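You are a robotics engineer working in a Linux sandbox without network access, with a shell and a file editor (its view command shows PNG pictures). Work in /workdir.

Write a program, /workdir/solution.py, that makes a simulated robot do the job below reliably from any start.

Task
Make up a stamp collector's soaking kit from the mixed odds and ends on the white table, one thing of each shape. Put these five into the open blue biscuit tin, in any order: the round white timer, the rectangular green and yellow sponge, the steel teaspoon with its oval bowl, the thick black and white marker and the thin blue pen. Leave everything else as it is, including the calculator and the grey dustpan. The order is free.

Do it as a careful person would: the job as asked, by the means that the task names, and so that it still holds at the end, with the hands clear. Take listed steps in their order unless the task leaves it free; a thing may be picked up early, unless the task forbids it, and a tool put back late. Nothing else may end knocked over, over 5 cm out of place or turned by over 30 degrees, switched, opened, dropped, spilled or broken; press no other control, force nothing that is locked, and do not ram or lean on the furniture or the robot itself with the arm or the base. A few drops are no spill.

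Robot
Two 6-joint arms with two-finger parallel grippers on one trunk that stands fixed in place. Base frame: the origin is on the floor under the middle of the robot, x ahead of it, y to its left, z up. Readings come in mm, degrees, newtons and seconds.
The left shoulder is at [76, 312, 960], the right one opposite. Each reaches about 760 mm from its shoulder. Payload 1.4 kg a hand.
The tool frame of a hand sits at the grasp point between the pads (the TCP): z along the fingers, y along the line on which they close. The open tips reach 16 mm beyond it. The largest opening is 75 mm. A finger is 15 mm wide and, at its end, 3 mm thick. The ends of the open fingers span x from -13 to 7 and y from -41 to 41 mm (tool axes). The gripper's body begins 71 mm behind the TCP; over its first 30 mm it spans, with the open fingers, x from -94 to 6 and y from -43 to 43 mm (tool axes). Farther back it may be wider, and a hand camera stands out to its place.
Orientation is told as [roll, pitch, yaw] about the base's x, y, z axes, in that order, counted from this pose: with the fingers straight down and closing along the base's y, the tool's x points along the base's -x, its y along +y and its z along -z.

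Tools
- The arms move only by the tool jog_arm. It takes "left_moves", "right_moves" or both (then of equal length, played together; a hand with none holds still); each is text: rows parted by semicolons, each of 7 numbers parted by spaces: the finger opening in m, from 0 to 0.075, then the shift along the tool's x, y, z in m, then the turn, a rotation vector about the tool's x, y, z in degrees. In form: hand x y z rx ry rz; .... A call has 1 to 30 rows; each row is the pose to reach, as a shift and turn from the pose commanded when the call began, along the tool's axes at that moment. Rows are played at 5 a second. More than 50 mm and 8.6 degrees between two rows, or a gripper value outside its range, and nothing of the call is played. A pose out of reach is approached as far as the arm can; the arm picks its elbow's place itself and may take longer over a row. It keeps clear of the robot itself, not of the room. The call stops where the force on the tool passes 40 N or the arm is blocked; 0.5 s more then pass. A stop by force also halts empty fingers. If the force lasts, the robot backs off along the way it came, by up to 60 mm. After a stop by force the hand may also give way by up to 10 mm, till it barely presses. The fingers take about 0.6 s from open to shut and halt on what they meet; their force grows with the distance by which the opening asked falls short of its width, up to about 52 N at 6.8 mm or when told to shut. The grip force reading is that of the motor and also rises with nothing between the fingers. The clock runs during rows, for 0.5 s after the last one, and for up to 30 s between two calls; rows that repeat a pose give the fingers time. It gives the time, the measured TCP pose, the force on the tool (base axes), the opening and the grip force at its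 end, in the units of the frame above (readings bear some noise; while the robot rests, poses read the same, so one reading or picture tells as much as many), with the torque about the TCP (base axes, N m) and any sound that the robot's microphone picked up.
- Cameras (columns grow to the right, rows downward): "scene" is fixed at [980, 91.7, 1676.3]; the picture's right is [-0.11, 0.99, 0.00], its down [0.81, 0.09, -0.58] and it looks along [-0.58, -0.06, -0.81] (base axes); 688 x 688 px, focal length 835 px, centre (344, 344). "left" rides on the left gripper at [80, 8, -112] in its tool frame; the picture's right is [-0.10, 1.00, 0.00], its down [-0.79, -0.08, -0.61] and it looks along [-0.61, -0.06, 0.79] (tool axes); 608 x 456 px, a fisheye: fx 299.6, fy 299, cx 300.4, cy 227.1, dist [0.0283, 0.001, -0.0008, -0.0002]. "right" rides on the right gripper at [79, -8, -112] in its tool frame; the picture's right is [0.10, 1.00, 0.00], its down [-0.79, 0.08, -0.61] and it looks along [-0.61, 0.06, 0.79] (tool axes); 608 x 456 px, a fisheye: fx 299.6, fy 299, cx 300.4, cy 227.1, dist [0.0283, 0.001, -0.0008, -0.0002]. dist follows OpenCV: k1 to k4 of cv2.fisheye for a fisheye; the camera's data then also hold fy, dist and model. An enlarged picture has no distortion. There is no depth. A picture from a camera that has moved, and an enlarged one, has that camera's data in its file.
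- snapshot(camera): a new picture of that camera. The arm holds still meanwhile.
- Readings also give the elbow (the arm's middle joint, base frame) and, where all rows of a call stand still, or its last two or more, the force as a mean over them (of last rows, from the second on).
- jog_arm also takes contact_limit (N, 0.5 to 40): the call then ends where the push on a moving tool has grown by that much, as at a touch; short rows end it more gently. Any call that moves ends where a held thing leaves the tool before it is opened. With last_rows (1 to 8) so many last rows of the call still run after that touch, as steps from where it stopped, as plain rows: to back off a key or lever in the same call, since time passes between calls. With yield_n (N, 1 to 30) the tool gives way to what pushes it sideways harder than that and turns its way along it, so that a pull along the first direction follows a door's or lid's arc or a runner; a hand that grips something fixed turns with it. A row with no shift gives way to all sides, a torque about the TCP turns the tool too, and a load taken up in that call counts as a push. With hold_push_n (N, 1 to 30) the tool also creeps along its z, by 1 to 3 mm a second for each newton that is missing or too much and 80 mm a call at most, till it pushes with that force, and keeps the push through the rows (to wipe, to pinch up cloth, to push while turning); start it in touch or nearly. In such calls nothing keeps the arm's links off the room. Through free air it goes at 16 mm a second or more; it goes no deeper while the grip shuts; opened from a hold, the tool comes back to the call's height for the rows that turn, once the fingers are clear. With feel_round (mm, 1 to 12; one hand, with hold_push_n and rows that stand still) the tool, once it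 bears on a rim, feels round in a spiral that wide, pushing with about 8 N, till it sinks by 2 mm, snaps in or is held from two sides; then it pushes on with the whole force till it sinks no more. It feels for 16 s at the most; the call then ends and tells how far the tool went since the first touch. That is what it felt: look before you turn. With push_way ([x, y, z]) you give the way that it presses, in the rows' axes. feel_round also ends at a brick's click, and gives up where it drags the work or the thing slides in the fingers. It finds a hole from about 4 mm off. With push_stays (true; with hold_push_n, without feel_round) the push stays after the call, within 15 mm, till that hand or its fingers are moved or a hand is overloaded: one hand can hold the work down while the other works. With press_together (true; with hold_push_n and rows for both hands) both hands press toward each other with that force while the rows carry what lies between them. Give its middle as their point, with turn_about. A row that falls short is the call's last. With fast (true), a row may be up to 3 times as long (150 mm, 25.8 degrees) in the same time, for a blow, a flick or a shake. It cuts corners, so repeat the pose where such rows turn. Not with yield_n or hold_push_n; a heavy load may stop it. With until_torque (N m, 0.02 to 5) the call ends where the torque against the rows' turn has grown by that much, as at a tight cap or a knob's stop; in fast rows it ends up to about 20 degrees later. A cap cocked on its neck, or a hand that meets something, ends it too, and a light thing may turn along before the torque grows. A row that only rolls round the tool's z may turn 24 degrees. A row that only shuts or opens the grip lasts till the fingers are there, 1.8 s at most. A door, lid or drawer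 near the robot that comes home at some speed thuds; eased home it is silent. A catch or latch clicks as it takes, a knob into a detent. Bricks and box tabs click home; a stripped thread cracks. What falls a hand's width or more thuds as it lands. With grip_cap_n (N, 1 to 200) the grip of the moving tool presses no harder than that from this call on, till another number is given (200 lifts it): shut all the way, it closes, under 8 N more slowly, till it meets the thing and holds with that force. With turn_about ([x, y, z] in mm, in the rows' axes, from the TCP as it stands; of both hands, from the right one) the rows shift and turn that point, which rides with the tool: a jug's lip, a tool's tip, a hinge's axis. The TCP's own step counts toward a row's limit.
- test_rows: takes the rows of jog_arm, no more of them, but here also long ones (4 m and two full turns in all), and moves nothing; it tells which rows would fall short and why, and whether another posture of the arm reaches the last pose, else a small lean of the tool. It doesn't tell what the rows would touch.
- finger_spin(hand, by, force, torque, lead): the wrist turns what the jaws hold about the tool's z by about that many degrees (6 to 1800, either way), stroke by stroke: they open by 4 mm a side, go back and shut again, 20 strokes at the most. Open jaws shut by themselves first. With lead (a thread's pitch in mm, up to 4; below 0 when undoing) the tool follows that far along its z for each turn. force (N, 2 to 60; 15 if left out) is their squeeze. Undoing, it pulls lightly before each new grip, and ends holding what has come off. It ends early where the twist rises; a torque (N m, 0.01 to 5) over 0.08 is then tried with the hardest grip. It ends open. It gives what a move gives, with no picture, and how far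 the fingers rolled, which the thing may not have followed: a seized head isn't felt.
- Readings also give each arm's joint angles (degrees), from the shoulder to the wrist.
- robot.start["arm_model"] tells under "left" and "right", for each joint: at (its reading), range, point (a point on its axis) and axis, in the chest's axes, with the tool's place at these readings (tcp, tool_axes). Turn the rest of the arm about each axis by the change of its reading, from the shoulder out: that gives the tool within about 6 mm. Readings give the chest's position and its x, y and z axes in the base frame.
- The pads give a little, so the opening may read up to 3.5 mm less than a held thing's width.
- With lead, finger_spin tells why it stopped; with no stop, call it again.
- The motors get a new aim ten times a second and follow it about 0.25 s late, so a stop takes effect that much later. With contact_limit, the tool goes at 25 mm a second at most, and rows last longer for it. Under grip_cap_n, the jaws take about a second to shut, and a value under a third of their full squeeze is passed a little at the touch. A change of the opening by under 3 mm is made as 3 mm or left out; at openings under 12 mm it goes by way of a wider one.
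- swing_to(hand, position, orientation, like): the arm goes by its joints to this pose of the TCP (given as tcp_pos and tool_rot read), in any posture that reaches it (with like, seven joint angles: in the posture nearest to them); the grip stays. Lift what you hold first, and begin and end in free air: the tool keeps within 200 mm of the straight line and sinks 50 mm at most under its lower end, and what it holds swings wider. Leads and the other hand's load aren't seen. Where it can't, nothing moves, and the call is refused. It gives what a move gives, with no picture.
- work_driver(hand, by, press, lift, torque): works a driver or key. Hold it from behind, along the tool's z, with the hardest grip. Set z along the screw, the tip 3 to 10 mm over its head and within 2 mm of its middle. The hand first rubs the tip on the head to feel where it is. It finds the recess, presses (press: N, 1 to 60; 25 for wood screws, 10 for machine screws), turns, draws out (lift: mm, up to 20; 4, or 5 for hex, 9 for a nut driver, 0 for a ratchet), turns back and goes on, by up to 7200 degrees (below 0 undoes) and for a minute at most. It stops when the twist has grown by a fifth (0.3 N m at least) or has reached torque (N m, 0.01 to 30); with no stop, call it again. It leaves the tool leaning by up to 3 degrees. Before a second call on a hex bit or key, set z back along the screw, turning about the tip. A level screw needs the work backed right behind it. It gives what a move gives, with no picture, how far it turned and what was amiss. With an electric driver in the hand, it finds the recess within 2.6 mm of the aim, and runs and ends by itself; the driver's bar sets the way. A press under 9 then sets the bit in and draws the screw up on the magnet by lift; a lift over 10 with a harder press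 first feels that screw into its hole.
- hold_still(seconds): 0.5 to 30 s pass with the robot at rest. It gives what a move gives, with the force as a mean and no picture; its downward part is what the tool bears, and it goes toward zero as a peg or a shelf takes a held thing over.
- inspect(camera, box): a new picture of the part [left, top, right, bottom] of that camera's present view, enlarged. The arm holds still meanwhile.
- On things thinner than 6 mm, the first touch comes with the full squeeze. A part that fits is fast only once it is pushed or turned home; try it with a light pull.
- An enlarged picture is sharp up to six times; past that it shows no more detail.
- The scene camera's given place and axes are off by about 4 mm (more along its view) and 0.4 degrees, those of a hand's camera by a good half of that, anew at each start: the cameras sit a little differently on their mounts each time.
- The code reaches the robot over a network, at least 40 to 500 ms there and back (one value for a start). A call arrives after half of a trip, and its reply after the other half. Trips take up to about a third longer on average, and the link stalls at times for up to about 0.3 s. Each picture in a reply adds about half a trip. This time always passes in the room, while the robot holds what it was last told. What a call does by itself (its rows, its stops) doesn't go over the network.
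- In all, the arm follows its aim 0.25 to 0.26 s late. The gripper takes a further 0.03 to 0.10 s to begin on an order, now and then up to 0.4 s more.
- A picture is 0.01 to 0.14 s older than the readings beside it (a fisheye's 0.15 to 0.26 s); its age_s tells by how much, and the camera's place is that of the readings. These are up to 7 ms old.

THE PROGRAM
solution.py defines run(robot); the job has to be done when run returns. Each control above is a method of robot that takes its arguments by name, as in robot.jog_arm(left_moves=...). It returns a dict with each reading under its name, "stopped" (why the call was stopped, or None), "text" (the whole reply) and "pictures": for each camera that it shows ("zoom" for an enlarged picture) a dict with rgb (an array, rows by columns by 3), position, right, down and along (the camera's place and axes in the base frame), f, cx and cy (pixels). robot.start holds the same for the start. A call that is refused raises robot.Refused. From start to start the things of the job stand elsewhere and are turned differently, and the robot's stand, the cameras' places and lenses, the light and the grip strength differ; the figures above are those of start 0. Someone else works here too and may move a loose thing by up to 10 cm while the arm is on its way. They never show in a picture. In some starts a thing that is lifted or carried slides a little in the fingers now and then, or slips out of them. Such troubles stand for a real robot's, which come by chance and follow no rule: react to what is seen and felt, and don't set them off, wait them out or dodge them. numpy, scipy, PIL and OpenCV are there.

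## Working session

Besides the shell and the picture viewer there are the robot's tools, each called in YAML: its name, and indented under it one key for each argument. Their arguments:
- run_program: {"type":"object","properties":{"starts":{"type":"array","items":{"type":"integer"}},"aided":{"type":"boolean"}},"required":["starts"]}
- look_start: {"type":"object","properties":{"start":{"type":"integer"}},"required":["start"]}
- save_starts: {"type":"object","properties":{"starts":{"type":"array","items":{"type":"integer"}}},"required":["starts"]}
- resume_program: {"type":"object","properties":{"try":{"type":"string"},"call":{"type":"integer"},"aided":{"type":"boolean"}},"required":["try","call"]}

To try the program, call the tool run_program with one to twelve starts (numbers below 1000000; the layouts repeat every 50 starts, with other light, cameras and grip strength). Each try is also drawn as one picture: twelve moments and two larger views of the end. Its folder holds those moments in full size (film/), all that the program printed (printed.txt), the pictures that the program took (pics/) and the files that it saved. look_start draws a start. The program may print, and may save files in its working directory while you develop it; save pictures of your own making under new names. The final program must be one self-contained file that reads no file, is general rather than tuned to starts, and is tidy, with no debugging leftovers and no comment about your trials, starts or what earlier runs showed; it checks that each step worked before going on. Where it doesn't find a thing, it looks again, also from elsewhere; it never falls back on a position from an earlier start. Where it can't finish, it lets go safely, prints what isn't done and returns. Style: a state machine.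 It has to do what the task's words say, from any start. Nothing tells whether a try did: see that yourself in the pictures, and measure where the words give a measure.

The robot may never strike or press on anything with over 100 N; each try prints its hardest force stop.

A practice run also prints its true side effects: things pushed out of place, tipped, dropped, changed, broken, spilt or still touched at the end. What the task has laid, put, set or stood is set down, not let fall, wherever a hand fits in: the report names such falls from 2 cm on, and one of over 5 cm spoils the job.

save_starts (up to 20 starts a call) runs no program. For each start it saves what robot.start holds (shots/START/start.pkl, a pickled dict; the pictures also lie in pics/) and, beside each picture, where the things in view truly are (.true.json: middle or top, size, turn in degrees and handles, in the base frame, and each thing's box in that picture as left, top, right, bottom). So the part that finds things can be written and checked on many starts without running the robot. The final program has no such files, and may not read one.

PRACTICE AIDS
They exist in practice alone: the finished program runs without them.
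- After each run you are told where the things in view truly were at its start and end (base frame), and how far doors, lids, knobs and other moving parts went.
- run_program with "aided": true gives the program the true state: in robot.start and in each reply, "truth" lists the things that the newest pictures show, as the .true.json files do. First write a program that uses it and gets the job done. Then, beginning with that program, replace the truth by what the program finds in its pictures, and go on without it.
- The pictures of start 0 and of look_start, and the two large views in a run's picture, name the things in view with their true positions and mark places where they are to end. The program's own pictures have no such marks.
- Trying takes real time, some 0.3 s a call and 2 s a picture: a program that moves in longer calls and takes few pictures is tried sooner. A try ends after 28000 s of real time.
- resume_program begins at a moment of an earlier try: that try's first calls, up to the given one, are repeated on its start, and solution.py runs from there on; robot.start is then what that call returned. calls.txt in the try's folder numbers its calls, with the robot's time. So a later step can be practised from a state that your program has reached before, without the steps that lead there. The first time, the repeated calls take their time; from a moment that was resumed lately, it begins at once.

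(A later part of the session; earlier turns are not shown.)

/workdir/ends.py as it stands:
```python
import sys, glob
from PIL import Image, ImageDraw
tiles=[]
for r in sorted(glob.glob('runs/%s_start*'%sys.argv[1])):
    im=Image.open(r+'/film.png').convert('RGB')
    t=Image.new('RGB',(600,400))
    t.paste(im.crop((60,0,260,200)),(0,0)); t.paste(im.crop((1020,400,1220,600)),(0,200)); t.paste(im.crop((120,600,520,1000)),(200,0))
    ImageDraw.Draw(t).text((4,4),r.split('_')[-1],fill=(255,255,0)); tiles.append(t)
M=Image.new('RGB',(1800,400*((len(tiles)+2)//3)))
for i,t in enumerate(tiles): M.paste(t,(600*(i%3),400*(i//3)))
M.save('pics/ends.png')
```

View /workdir/pics/ends.png

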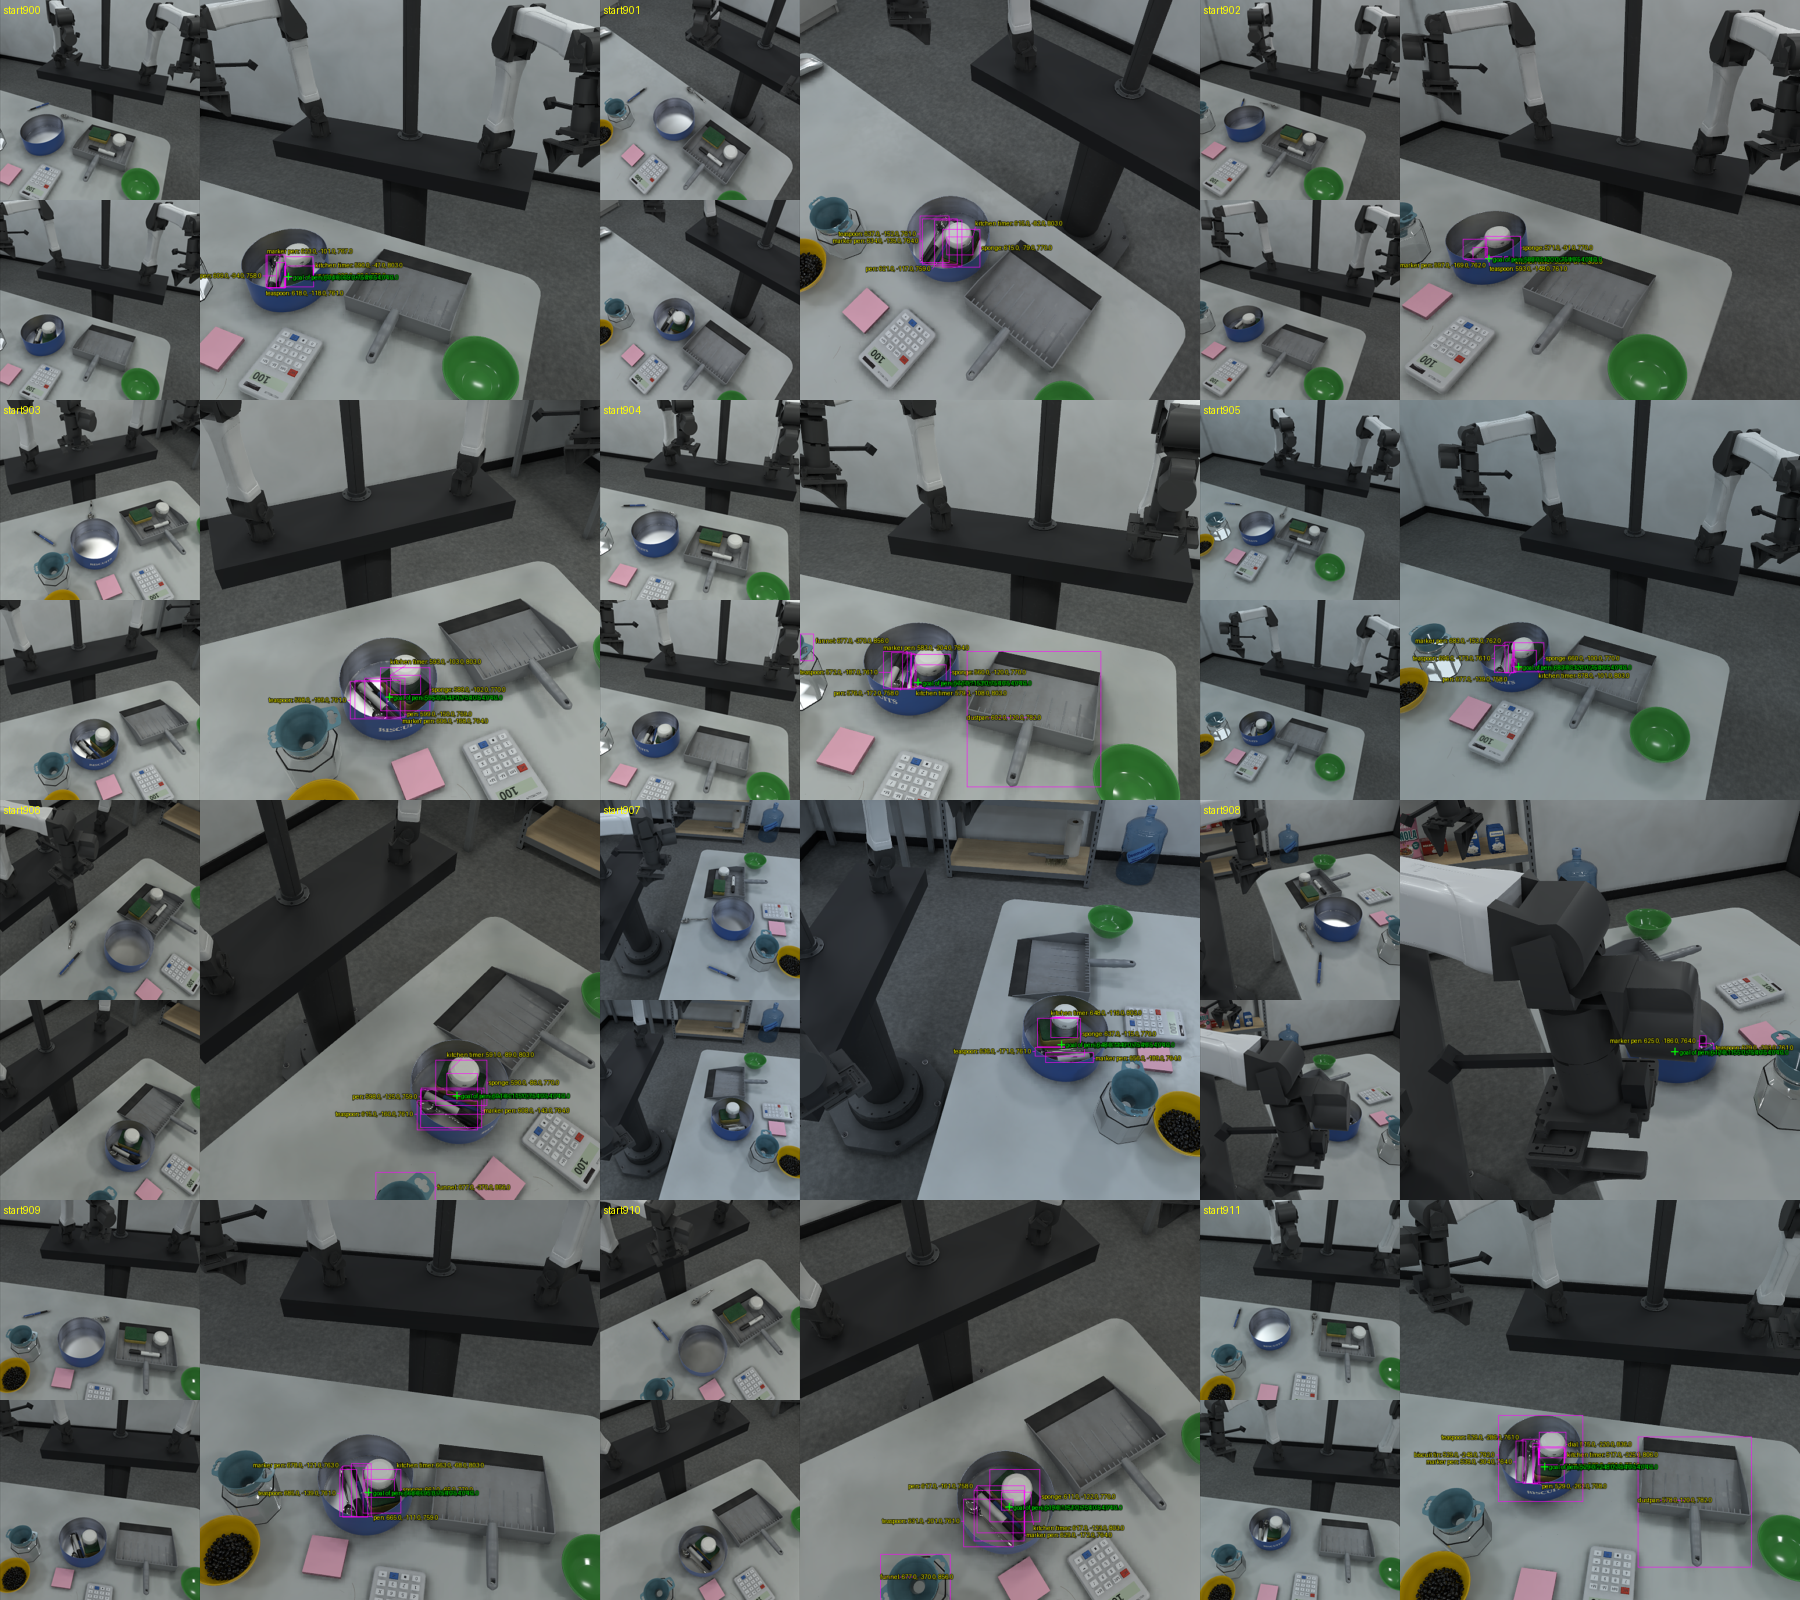

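run_program:
  starts: [912,913,914,915,916,917,918,919,920,921,922,923]

```text
start 912: the program ran to its end; ended at 491 s after 335 calls; force stops 0; side effects: none; picture: runs/068_start912/film.png
truly, at the start (base frame, mm): kitchen timer middle [540.0, 185.0, 771.0], turned -90.0 degrees; biscuit tin top [528.0, -123.0, 754.0], turned -4.0 degrees; sponge middle [523.0, 80.0, 770.0]; marker pen middle [600.0, 125.0, 763.0], turned -90.0 degrees; teaspoon middle [389.0, -222.0, 757.0], turned -85.0 degrees; pen middle [454.0, -351.0, 755.0], turned -71.0 degrees; biscuit tin middle [528.0, -123.0, 792.0], turned -4.0 degrees; dial middle [540.0, 185.0, 802.0], turned to 0.0 degrees (shut 0.0, open 355.0)
truly, at the end (base frame, mm): kitchen timer middle [521.0, -98.0, 803.0], turned -120.0 degrees; biscuit tin top [528.0, -124.0, 754.0], turned -4.0 degrees; sponge middle [526.0, -95.0, 770.0]; marker pen middle [541.0, -153.0, 762.0], turned -164.0 degrees; teaspoon middle [543.0, -172.0, 761.0], turned -158.0 degrees; pen middle [534.0, -140.0, 758.0], turned 15.0 degrees
truly, parts that move: dial turns from 0 (shut) to 355 (open) degrees: 0 at the start, 0 to 0 on the way, 0 at the end
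aim, timer: it isn't seen as it was from above
All five things are in the tin.

start 913: the program ran to its end; ended at 571 s after 390 calls; force stops 0; side effects: none; picture: runs/068_start913/film.png
truly, at the start (base frame, mm): kitchen timer middle [577.0, 180.0, 771.0], turned -90.0 degrees; biscuit tin top [667.0, -131.0, 754.0], turned -2.0 degrees; sponge middle [560.0, 75.0, 770.0]; marker pen middle [637.0, 120.0, 763.0], turned -90.0 degrees; teaspoon middle [417.0, -210.0, 757.0], turned -151.0 degrees; pen middle [539.0, -447.0, 755.0], turned 118.0 degrees; dial middle [577.0, 180.0, 802.0], turned to 0.0 degrees (shut 0.0, open 355.0)
truly, at the end (base frame, mm): kitchen timer middle [657.0, -100.0, 803.0], turned -72.0 degrees; biscuit tin top [667.0, -127.0, 754.0], turned -2.0 degrees; sponge middle [659.0, -96.0, 770.0]; marker pen middle [674.0, -161.0, 763.0], turned -174.0 degrees; teaspoon middle [682.0, -180.0, 761.0], turned -167.0 degrees; pen middle [665.0, -141.0, 759.0], turned -169.0 degrees
truly, parts that move: dial turns from 0 (shut) to 355 (open) degrees: 0 at the start, 0 to 0 on the way, 0 at the end
aim, pen: it isn't seen as it was from above
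All five things are in the tin.

start 914: the program ran to its end; ended at 538 s after 370 calls; force stops 0; side effects: none; picture: runs/068_start914/film.png
truly, at the start (base frame, mm): kitchen timer middle [590.0, 187.0, 771.0], turned -90.0 degrees; biscuit tin top [645.0, -122.0, 754.0], turned -172.0 degrees; sponge middle [573.0, 82.0, 770.0]; marker pen middle [650.0, 127.0, 763.0], turned -90.0 degrees; teaspoon middle [466.0, -265.0, 757.0], turned -87.0 degrees; pen middle [601.0, -404.0, 755.0], turned -29.0 degrees; biscuit tin middle [645.0, -122.0, 792.0], turned -172.0 degrees
truly, at the end (base frame, mm): kitchen timer middle [644.0, -96.0, 803.0], turned -104.0 degrees; biscuit tin top [645.0, -120.0, 754.0], turned -171.0 degrees; sponge middle [635.0, -93.0, 770.0]; marker pen middle [652.0, -145.0, 763.0], turned -174.0 degrees; teaspoon middle [662.0, -162.0, 761.0], turned -165.0 degrees; pen middle [644.0, -133.0, 758.0], turned 6.0 degrees
truly, parts that move: dial turns from 0 (shut) to 355 (open) degrees: 0 at the start, 0 to 0 on the way, 0 at the end
All five things are in the tin.

start 915: the program ran to its end; ended at 376 s after 315 calls; force stops 0; side effects: none; picture: runs/068_start915/film.png
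truly, at the start (base frame, mm): kitchen timer middle [512.0, 180.0, 771.0], turned -90.0 degrees; biscuit tin top [591.0, -186.0, 754.0], turned -84.0 degrees; sponge middle [495.0, 75.0, 770.0]; marker pen middle [572.0, 120.0, 763.0], turned -90.0 degrees; teaspoon middle [387.0, -96.0, 757.0], turned -96.0 degrees; pen middle [450.0, -460.0, 755.0], turned -35.0 degrees; biscuit tin middle [591.0, -186.0, 792.0], turned -84.0 degrees; dial middle [512.0, 180.0, 802.0], turned to 0.0 degrees (shut 0.0, open 355.0)
truly, at the end (base frame, mm): kitchen timer middle [615.0, -134.0, 803.0], turned -126.0 degrees; biscuit tin top [591.0, -175.0, 754.0], turned -84.0 degrees; sponge middle [592.0, -138.0, 770.0]; marker pen middle [600.0, -223.0, 762.0], turned 13.0 degrees; teaspoon middle [589.0, -206.0, 761.0], turned -174.0 degrees; pen middle [596.0, -190.0, 758.0], turned 6.0 degrees
truly, parts that move: dial turns from 0 (shut) to 355 (open) degrees: 0 at the start, 0 to 0 on the way, 0 at the end
carry, marker: the hand doesn't settle over its place
All five things are in the tin.

start 916: the program ran to its end; ended at 431 s after 312 calls; force stops 0; side effects: pen was let fall 5 cm into its place; picture: runs/068_start916/film.png
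truly, at the start (base frame, mm): kitchen timer middle [523.0, 180.0, 771.0], turned -90.0 degrees; biscuit tin top [577.0, -142.0, 754.0], turned 96.0 degrees; sponge middle [506.0, 75.0, 770.0]; marker pen middle [583.0, 120.0, 763.0], turned -90.0 degrees; teaspoon middle [368.0, -42.0, 757.0], turned 110.0 degrees; pen middle [543.0, -352.0, 755.0], turned -134.0 degrees; biscuit tin middle [577.0, -142.0, 792.0], turned 96.0 degrees; dial middle [523.0, 180.0, 802.0], turned to 0.0 degrees (shut 0.0, open 355.0)
truly, at the end (base frame, mm): kitchen timer middle [584.0, -107.0, 803.0], turned -108.0 degrees; sponge middle [567.0, -111.0, 770.0]; marker pen middle [592.0, -175.0, 764.0], turned 19.0 degrees; teaspoon middle [582.0, -196.0, 761.0], turned 10.0 degrees; pen middle [565.0, -161.0, 758.0], turned -168.0 degrees; funnel middle [677.0, -370.0, 856.0], turned -90.0 degrees
truly, parts that move: dial turns from 0 (shut) to 355 (open) degrees: 0 at the start, 0 to 0 on the way, 0 at the end
aim, pen: it isn't seen as it was from above
All five things are in the tin.

start 917: the program ran to its end; ended at 453 s after 376 calls; force stops 0; side effects: none; picture: runs/068_start917/film.png
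truly, at the start (base frame, mm): kitchen timer middle [546.0, 230.0, 771.0], turned -90.0 degrees; biscuit tin top [606.0, -100.0, 754.0], turned -90.0 degrees; sponge middle [529.0, 125.0, 770.0]; marker pen middle [606.0, 170.0, 763.0], turned -90.0 degrees; teaspoon middle [410.0, -189.0, 757.0], turned -141.0 degrees; pen middle [512.0, -358.0, 755.0], turned 83.0 degrees; biscuit tin middle [606.0, -100.0, 792.0], turned -90.0 degrees; dial middle [546.0, 230.0, 802.0], turned to 0.0 degrees (shut 0.0, open 355.0); funnel middle [677.0, -320.0, 856.0], turned -90.0 degrees
truly, at the end (base frame, mm): kitchen timer middle [602.0, -77.0, 803.0], turned -84.0 degrees; sponge middle [599.0, -75.0, 770.0]; marker pen middle [611.0, -127.0, 764.0], turned 14.0 degrees; teaspoon middle [619.0, -143.0, 761.0], turned -159.0 degrees; pen middle [610.0, -112.0, 759.0], turned -165.0 degrees
truly, parts that move: dial turns from 0 (shut) to 355 (open) degrees: 0 at the start, 0 to 0 on the way, 0 at the end
All five things are in the tin.

start 918: the program ran to its end; ended at 274 s after 244 calls; force stops 0; side effects: none; picture: runs/068_start918/film.png
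truly, at the start (base frame, mm): kitchen timer middle [454.0, 180.0, 771.0], turned -90.0 degrees; biscuit tin top [543.0, -147.0, 754.0], turned 89.0 degrees; sponge middle [437.0, 75.0, 770.0]; marker pen middle [514.0, 120.0, 763.0], turned -90.0 degrees; teaspoon middle [358.0, -85.0, 757.0], turned -64.0 degrees; pen middle [326.0, -400.0, 755.0], turned -91.0 degrees; biscuit tin middle [543.0, -147.0, 792.0], turned 89.0 degrees; dial middle [454.0, 180.0, 802.0], turned to 0.0 degrees (shut 0.0, open 355.0); dustpan middle [532.0, 120.0, 782.0], turned 180.0 degrees
truly, at the end (base frame, mm): kitchen timer middle [534.0, -124.0, 803.0], turned -124.0 degrees; biscuit tin top [550.0, -151.0, 754.0], turned 88.0 degrees; sponge middle [543.0, -123.0, 770.0]; marker pen middle [558.0, -178.0, 763.0], turned -167.0 degrees; teaspoon middle [561.0, -197.0, 761.0], turned -160.0 degrees; pen middle [553.0, -165.0, 758.0], turned 10.0 degrees; funnel middle [677.0, -370.0, 856.0], turned -90.0 degrees
truly, parts that move: dial turns from 0 (shut) to 355 (open) degrees: 0 at the start, 0 to 0 on the way, 0 at the end
All five things are in the tin.

start 919: the program ran to its end; ended at 605 s after 360 calls; force stops 0; side effects: none; picture: runs/068_start919/film.png
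truly, at the start (base frame, mm): kitchen timer middle [610.0, 180.0, 771.0], turned -90.0 degrees; biscuit tin top [638.0, -125.0, 754.0], turned 1.0 degrees; sponge middle [593.0, 75.0, 770.0]; marker pen middle [670.0, 120.0, 763.0], turned -90.0 degrees; teaspoon middle [419.0, -231.0, 757.0], turned -163.0 degrees; pen middle [543.0, -390.0, 755.0], turned 78.0 degrees; biscuit tin middle [638.0, -125.0, 792.0], turned 1.0 degrees
truly, at the end (base frame, mm): kitchen timer middle [627.0, -99.0, 803.0], turned -84.0 degrees; biscuit tin top [637.0, -121.0, 754.0], turned 1.0 degrees; sponge middle [630.0, -93.0, 770.0]; marker pen middle [642.0, -149.0, 763.0], turned -170.0 degrees; teaspoon middle [649.0, -167.0, 761.0], turned -163.0 degrees; pen middle [646.0, -133.0, 758.0], turned 8.0 degrees
truly, parts that move: dial turns from 0 (shut) to 355 (open) degrees: 0 at the start, 0 to 0 on the way, 0 at the end
All five things are in the tin.

start 920: the program ran to its end; ended at 467 s after 375 calls; force stops 0; side effects: none; picture: runs/068_start920/film.png
truly, at the start (base frame, mm): kitchen timer middle [618.0, 230.0, 771.0], turned -90.0 degrees; biscuit tin top [705.0, -91.0, 754.0], turned -96.0 degrees; sponge middle [601.0, 125.0, 770.0]; marker pen middle [678.0, 170.0, 763.0], turned -90.0 degrees; teaspoon middle [469.0, -99.0, 757.0], turned -59.0 degrees; pen middle [520.0, -268.0, 755.0], turned 13.0 degrees
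truly, at the end (base frame, mm): kitchen timer middle [681.0, -74.0, 807.0], turned -108.0 degrees; biscuit tin top [702.0, -91.0, 754.0], turned -97.0 degrees; sponge middle [696.0, -73.0, 775.0]; marker pen middle [726.0, -136.0, 763.0], turned -154.0 degrees; teaspoon middle [699.0, -117.0, 761.0], turned 18.0 degrees; pen middle [717.0, -94.0, 758.0], turned 19.0 degrees
truly, parts that move: dial turns from 0 (shut) to 355 (open) degrees: 0 at the start, 0 to 0.1 on the way, 0 at the end
All five things are in the tin.

start 921: the program ran to its end; ended at 319 s after 270 calls; force stops 0; side effects: none; picture: runs/068_start921/film.png
truly, at the start (base frame, mm): kitchen timer middle [490.0, 183.0, 771.0], turned -90.0 degrees; biscuit tin top [550.0, -147.0, 754.0], turned -90.0 degrees; sponge middle [473.0, 78.0, 770.0]; marker pen middle [550.0, 123.0, 763.0], turned -90.0 degrees; teaspoon middle [393.0, -175.0, 757.0], turned -94.0 degrees; pen middle [483.0, -390.0, 755.0], turned 119.0 degrees; biscuit tin middle [550.0, -147.0, 792.0], turned -90.0 degrees; dial middle [490.0, 183.0, 802.0], turned to 0.0 degrees (shut 0.0, open 355.0); funnel middle [677.0, -320.0, 856.0], turned -90.0 degrees
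truly, at the end (base frame, mm): kitchen timer middle [545.0, -122.0, 803.0], turned -110.0 degrees; biscuit tin top [552.0, -150.0, 754.0], turned -90.0 degrees; sponge middle [544.0, -122.0, 770.0]; marker pen middle [564.0, -176.0, 763.0], turned -174.0 degrees; teaspoon middle [565.0, -195.0, 761.0], turned -165.0 degrees; pen middle [554.0, -160.0, 759.0], turned -172.0 degrees
truly, parts that move: dial turns from 0 (shut) to 355 (open) degrees: 0 at the start, 0 to 0 on the way, 0 at the end
lift, teaspoon: the right arm was stopped: stopped in row 6 (right hand): the held thing left the tool; the commanded pose is now the measured one
All five things are in the tin.

start 922: the program ran to its end; ended at 527 s after 386 calls; force stops 0; side effects: none; picture: runs/068_start922/film.png
truly, at the start (base frame, mm): kitchen timer middle [540.0, 190.0, 771.0], turned -90.0 degrees; biscuit tin top [582.0, -130.0, 754.0], turned -101.0 degrees; sponge middle [523.0, 85.0, 770.0]; marker pen middle [600.0, 130.0, 763.0], turned -90.0 degrees; teaspoon middle [396.0, -155.0, 757.0], turned -55.0 degrees; pen middle [541.0, -364.0, 755.0], turned -68.0 degrees; biscuit tin middle [582.0, -130.0, 792.0], turned -101.0 degrees; dial middle [540.0, 190.0, 802.0], turned to 0.0 degrees (shut 0.0, open 355.0)
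truly, at the end (base frame, mm): kitchen timer middle [578.0, -111.0, 808.0], turned -96.0 degrees; biscuit tin top [581.0, -133.0, 754.0], turned -101.0 degrees; sponge middle [578.0, -113.0, 775.0]; marker pen middle [591.0, -184.0, 764.0], turned -174.0 degrees; teaspoon middle [576.0, -162.0, 761.0], turned 6.0 degrees
truly, parts that move: dial turns from 0 (shut) to 355 (open) degrees: 0 at the start, 0 to 0 on the way, 0 at the end
approach, marker: not where it was
All five things are in the tin.

start 923: the program ran to its end; ended at 459 s after 371 calls; force stops 0; side effects: none; picture: runs/068_start923/film.png
truly, at the start (base frame, mm): kitchen timer middle [590.0, 154.0, 771.0], turned -90.0 degrees; biscuit tin top [644.0, -164.0, 754.0], turned 12.0 degrees; sponge middle [573.0, 49.0, 770.0]; marker pen middle [650.0, 94.0, 763.0], turned -90.0 degrees; teaspoon middle [452.0, -242.0, 757.0], turned 96.0 degrees; pen middle [454.0, -459.0, 755.0], turned -23.0 degrees; biscuit tin middle [644.0, -164.0, 792.0], turned 12.0 degrees
truly, at the end (base frame, mm): kitchen timer middle [646.0, -133.0, 803.0], turned -117.0 degrees; biscuit tin top [647.0, -162.0, 754.0], turned 13.0 degrees; sponge middle [635.0, -133.0, 770.0]; marker pen middle [650.0, -184.0, 763.0], turned -158.0 degrees; teaspoon middle [661.0, -200.0, 761.0], turned 15.0 degrees; pen middle [646.0, -171.0, 758.0], turned 21.0 degrees
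truly, parts that move: dial turns from 0 (shut) to 355 (open) degrees: 0 at the start, 0 to 0.1 on the way, 0.1 at the end
All five things are in the tin.
```

```bash
cd /workdir && ls runs/067_start900/pics | grep png | tr '\n' ' '; cat view_pics.py
```

```text
000_left.png 000_right.png 000_scene.png 001_zoom.png 005_right.png 011_right.png 015_right.png 036_right.png 041_right.png 049_right.png 066_right.png 067_zoom.png 073_right.png 082_right.png 095_right.png 099_right.png 123_right.png 127_right.png 136_right.png 148_right.png 154_right.png 174_right.png 178_right.png 182_right.png 185_right.png 188_right.png 200_right.png 206_right.png 223_right.png 229_right.png 234_left.png 243_left.png 256_left.png 260_left.png 277_left.png 283_right.png 289_right.png 301_right.png 306_right.png 323_right.png 328_left.png 335_left.png 347_left.png 352_left.png 367_left.png 373_right.png 379_right.png 391_right.png 395_right.png 403_right.png 411_right.png 416_right.png 419_scene.png import sys, glob
from PIL import Image, ImageDraw
run=sys.argv[1]; names=sys.argv[2:]
fs=[glob.glob(f'runs/{run}/pics/{int(n):03d}_*.png')[0] if n.isdigit() else f'runs/{run}/pics/{n}.png' for n in names]
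W,H=456,342
M=Image.new('RGB',(W*4,H*((len(fs)+3)//4)))
for i,f in enumerate(fs):
    im=Image.open(f).convert('RGB'); im.thumbnail((W,H),Image.LANCZOS); ImageDraw.Draw(im).text((4,4),f.split('/')[-1],fill=(255,255,0)); M.paste(im,(W*(i%4),H*(i//4)))
M.save('pics/m.png')
```

```bash
cd /workdir && python3 ends.py 068; ls runs/068_start916/pics | grep png | tr '\n' ' '; python3 view_pics.py 068_start916 $(ls runs/068_start916/pics | grep png | sed -n 4,23p | cut -c1-3)
```

```text
000_left.png 000_right.png 000_scene.png 005_right.png 012_right.png 025_right.png 032_right.png 058_right.png 062_right.png 076_right.png 085_right.png 090_right.png 103_right.png 116_right.png 120_right.png 142_right.png 147_right.png 152_right.png 156_right.png 167_right.png 171_right.png 188_right.png 193_right.png 198_left.png 209_left.png 224_left.png 230_left.png 235_left.png 251_left.png 258_right.png 265_right.png 276_right.png 282_right.png 301_right.png 305_right.png 310_right.png 322_right.png 327_right.png 343_right.png 344_scene.png 349_right.png 352_scene.png 
```

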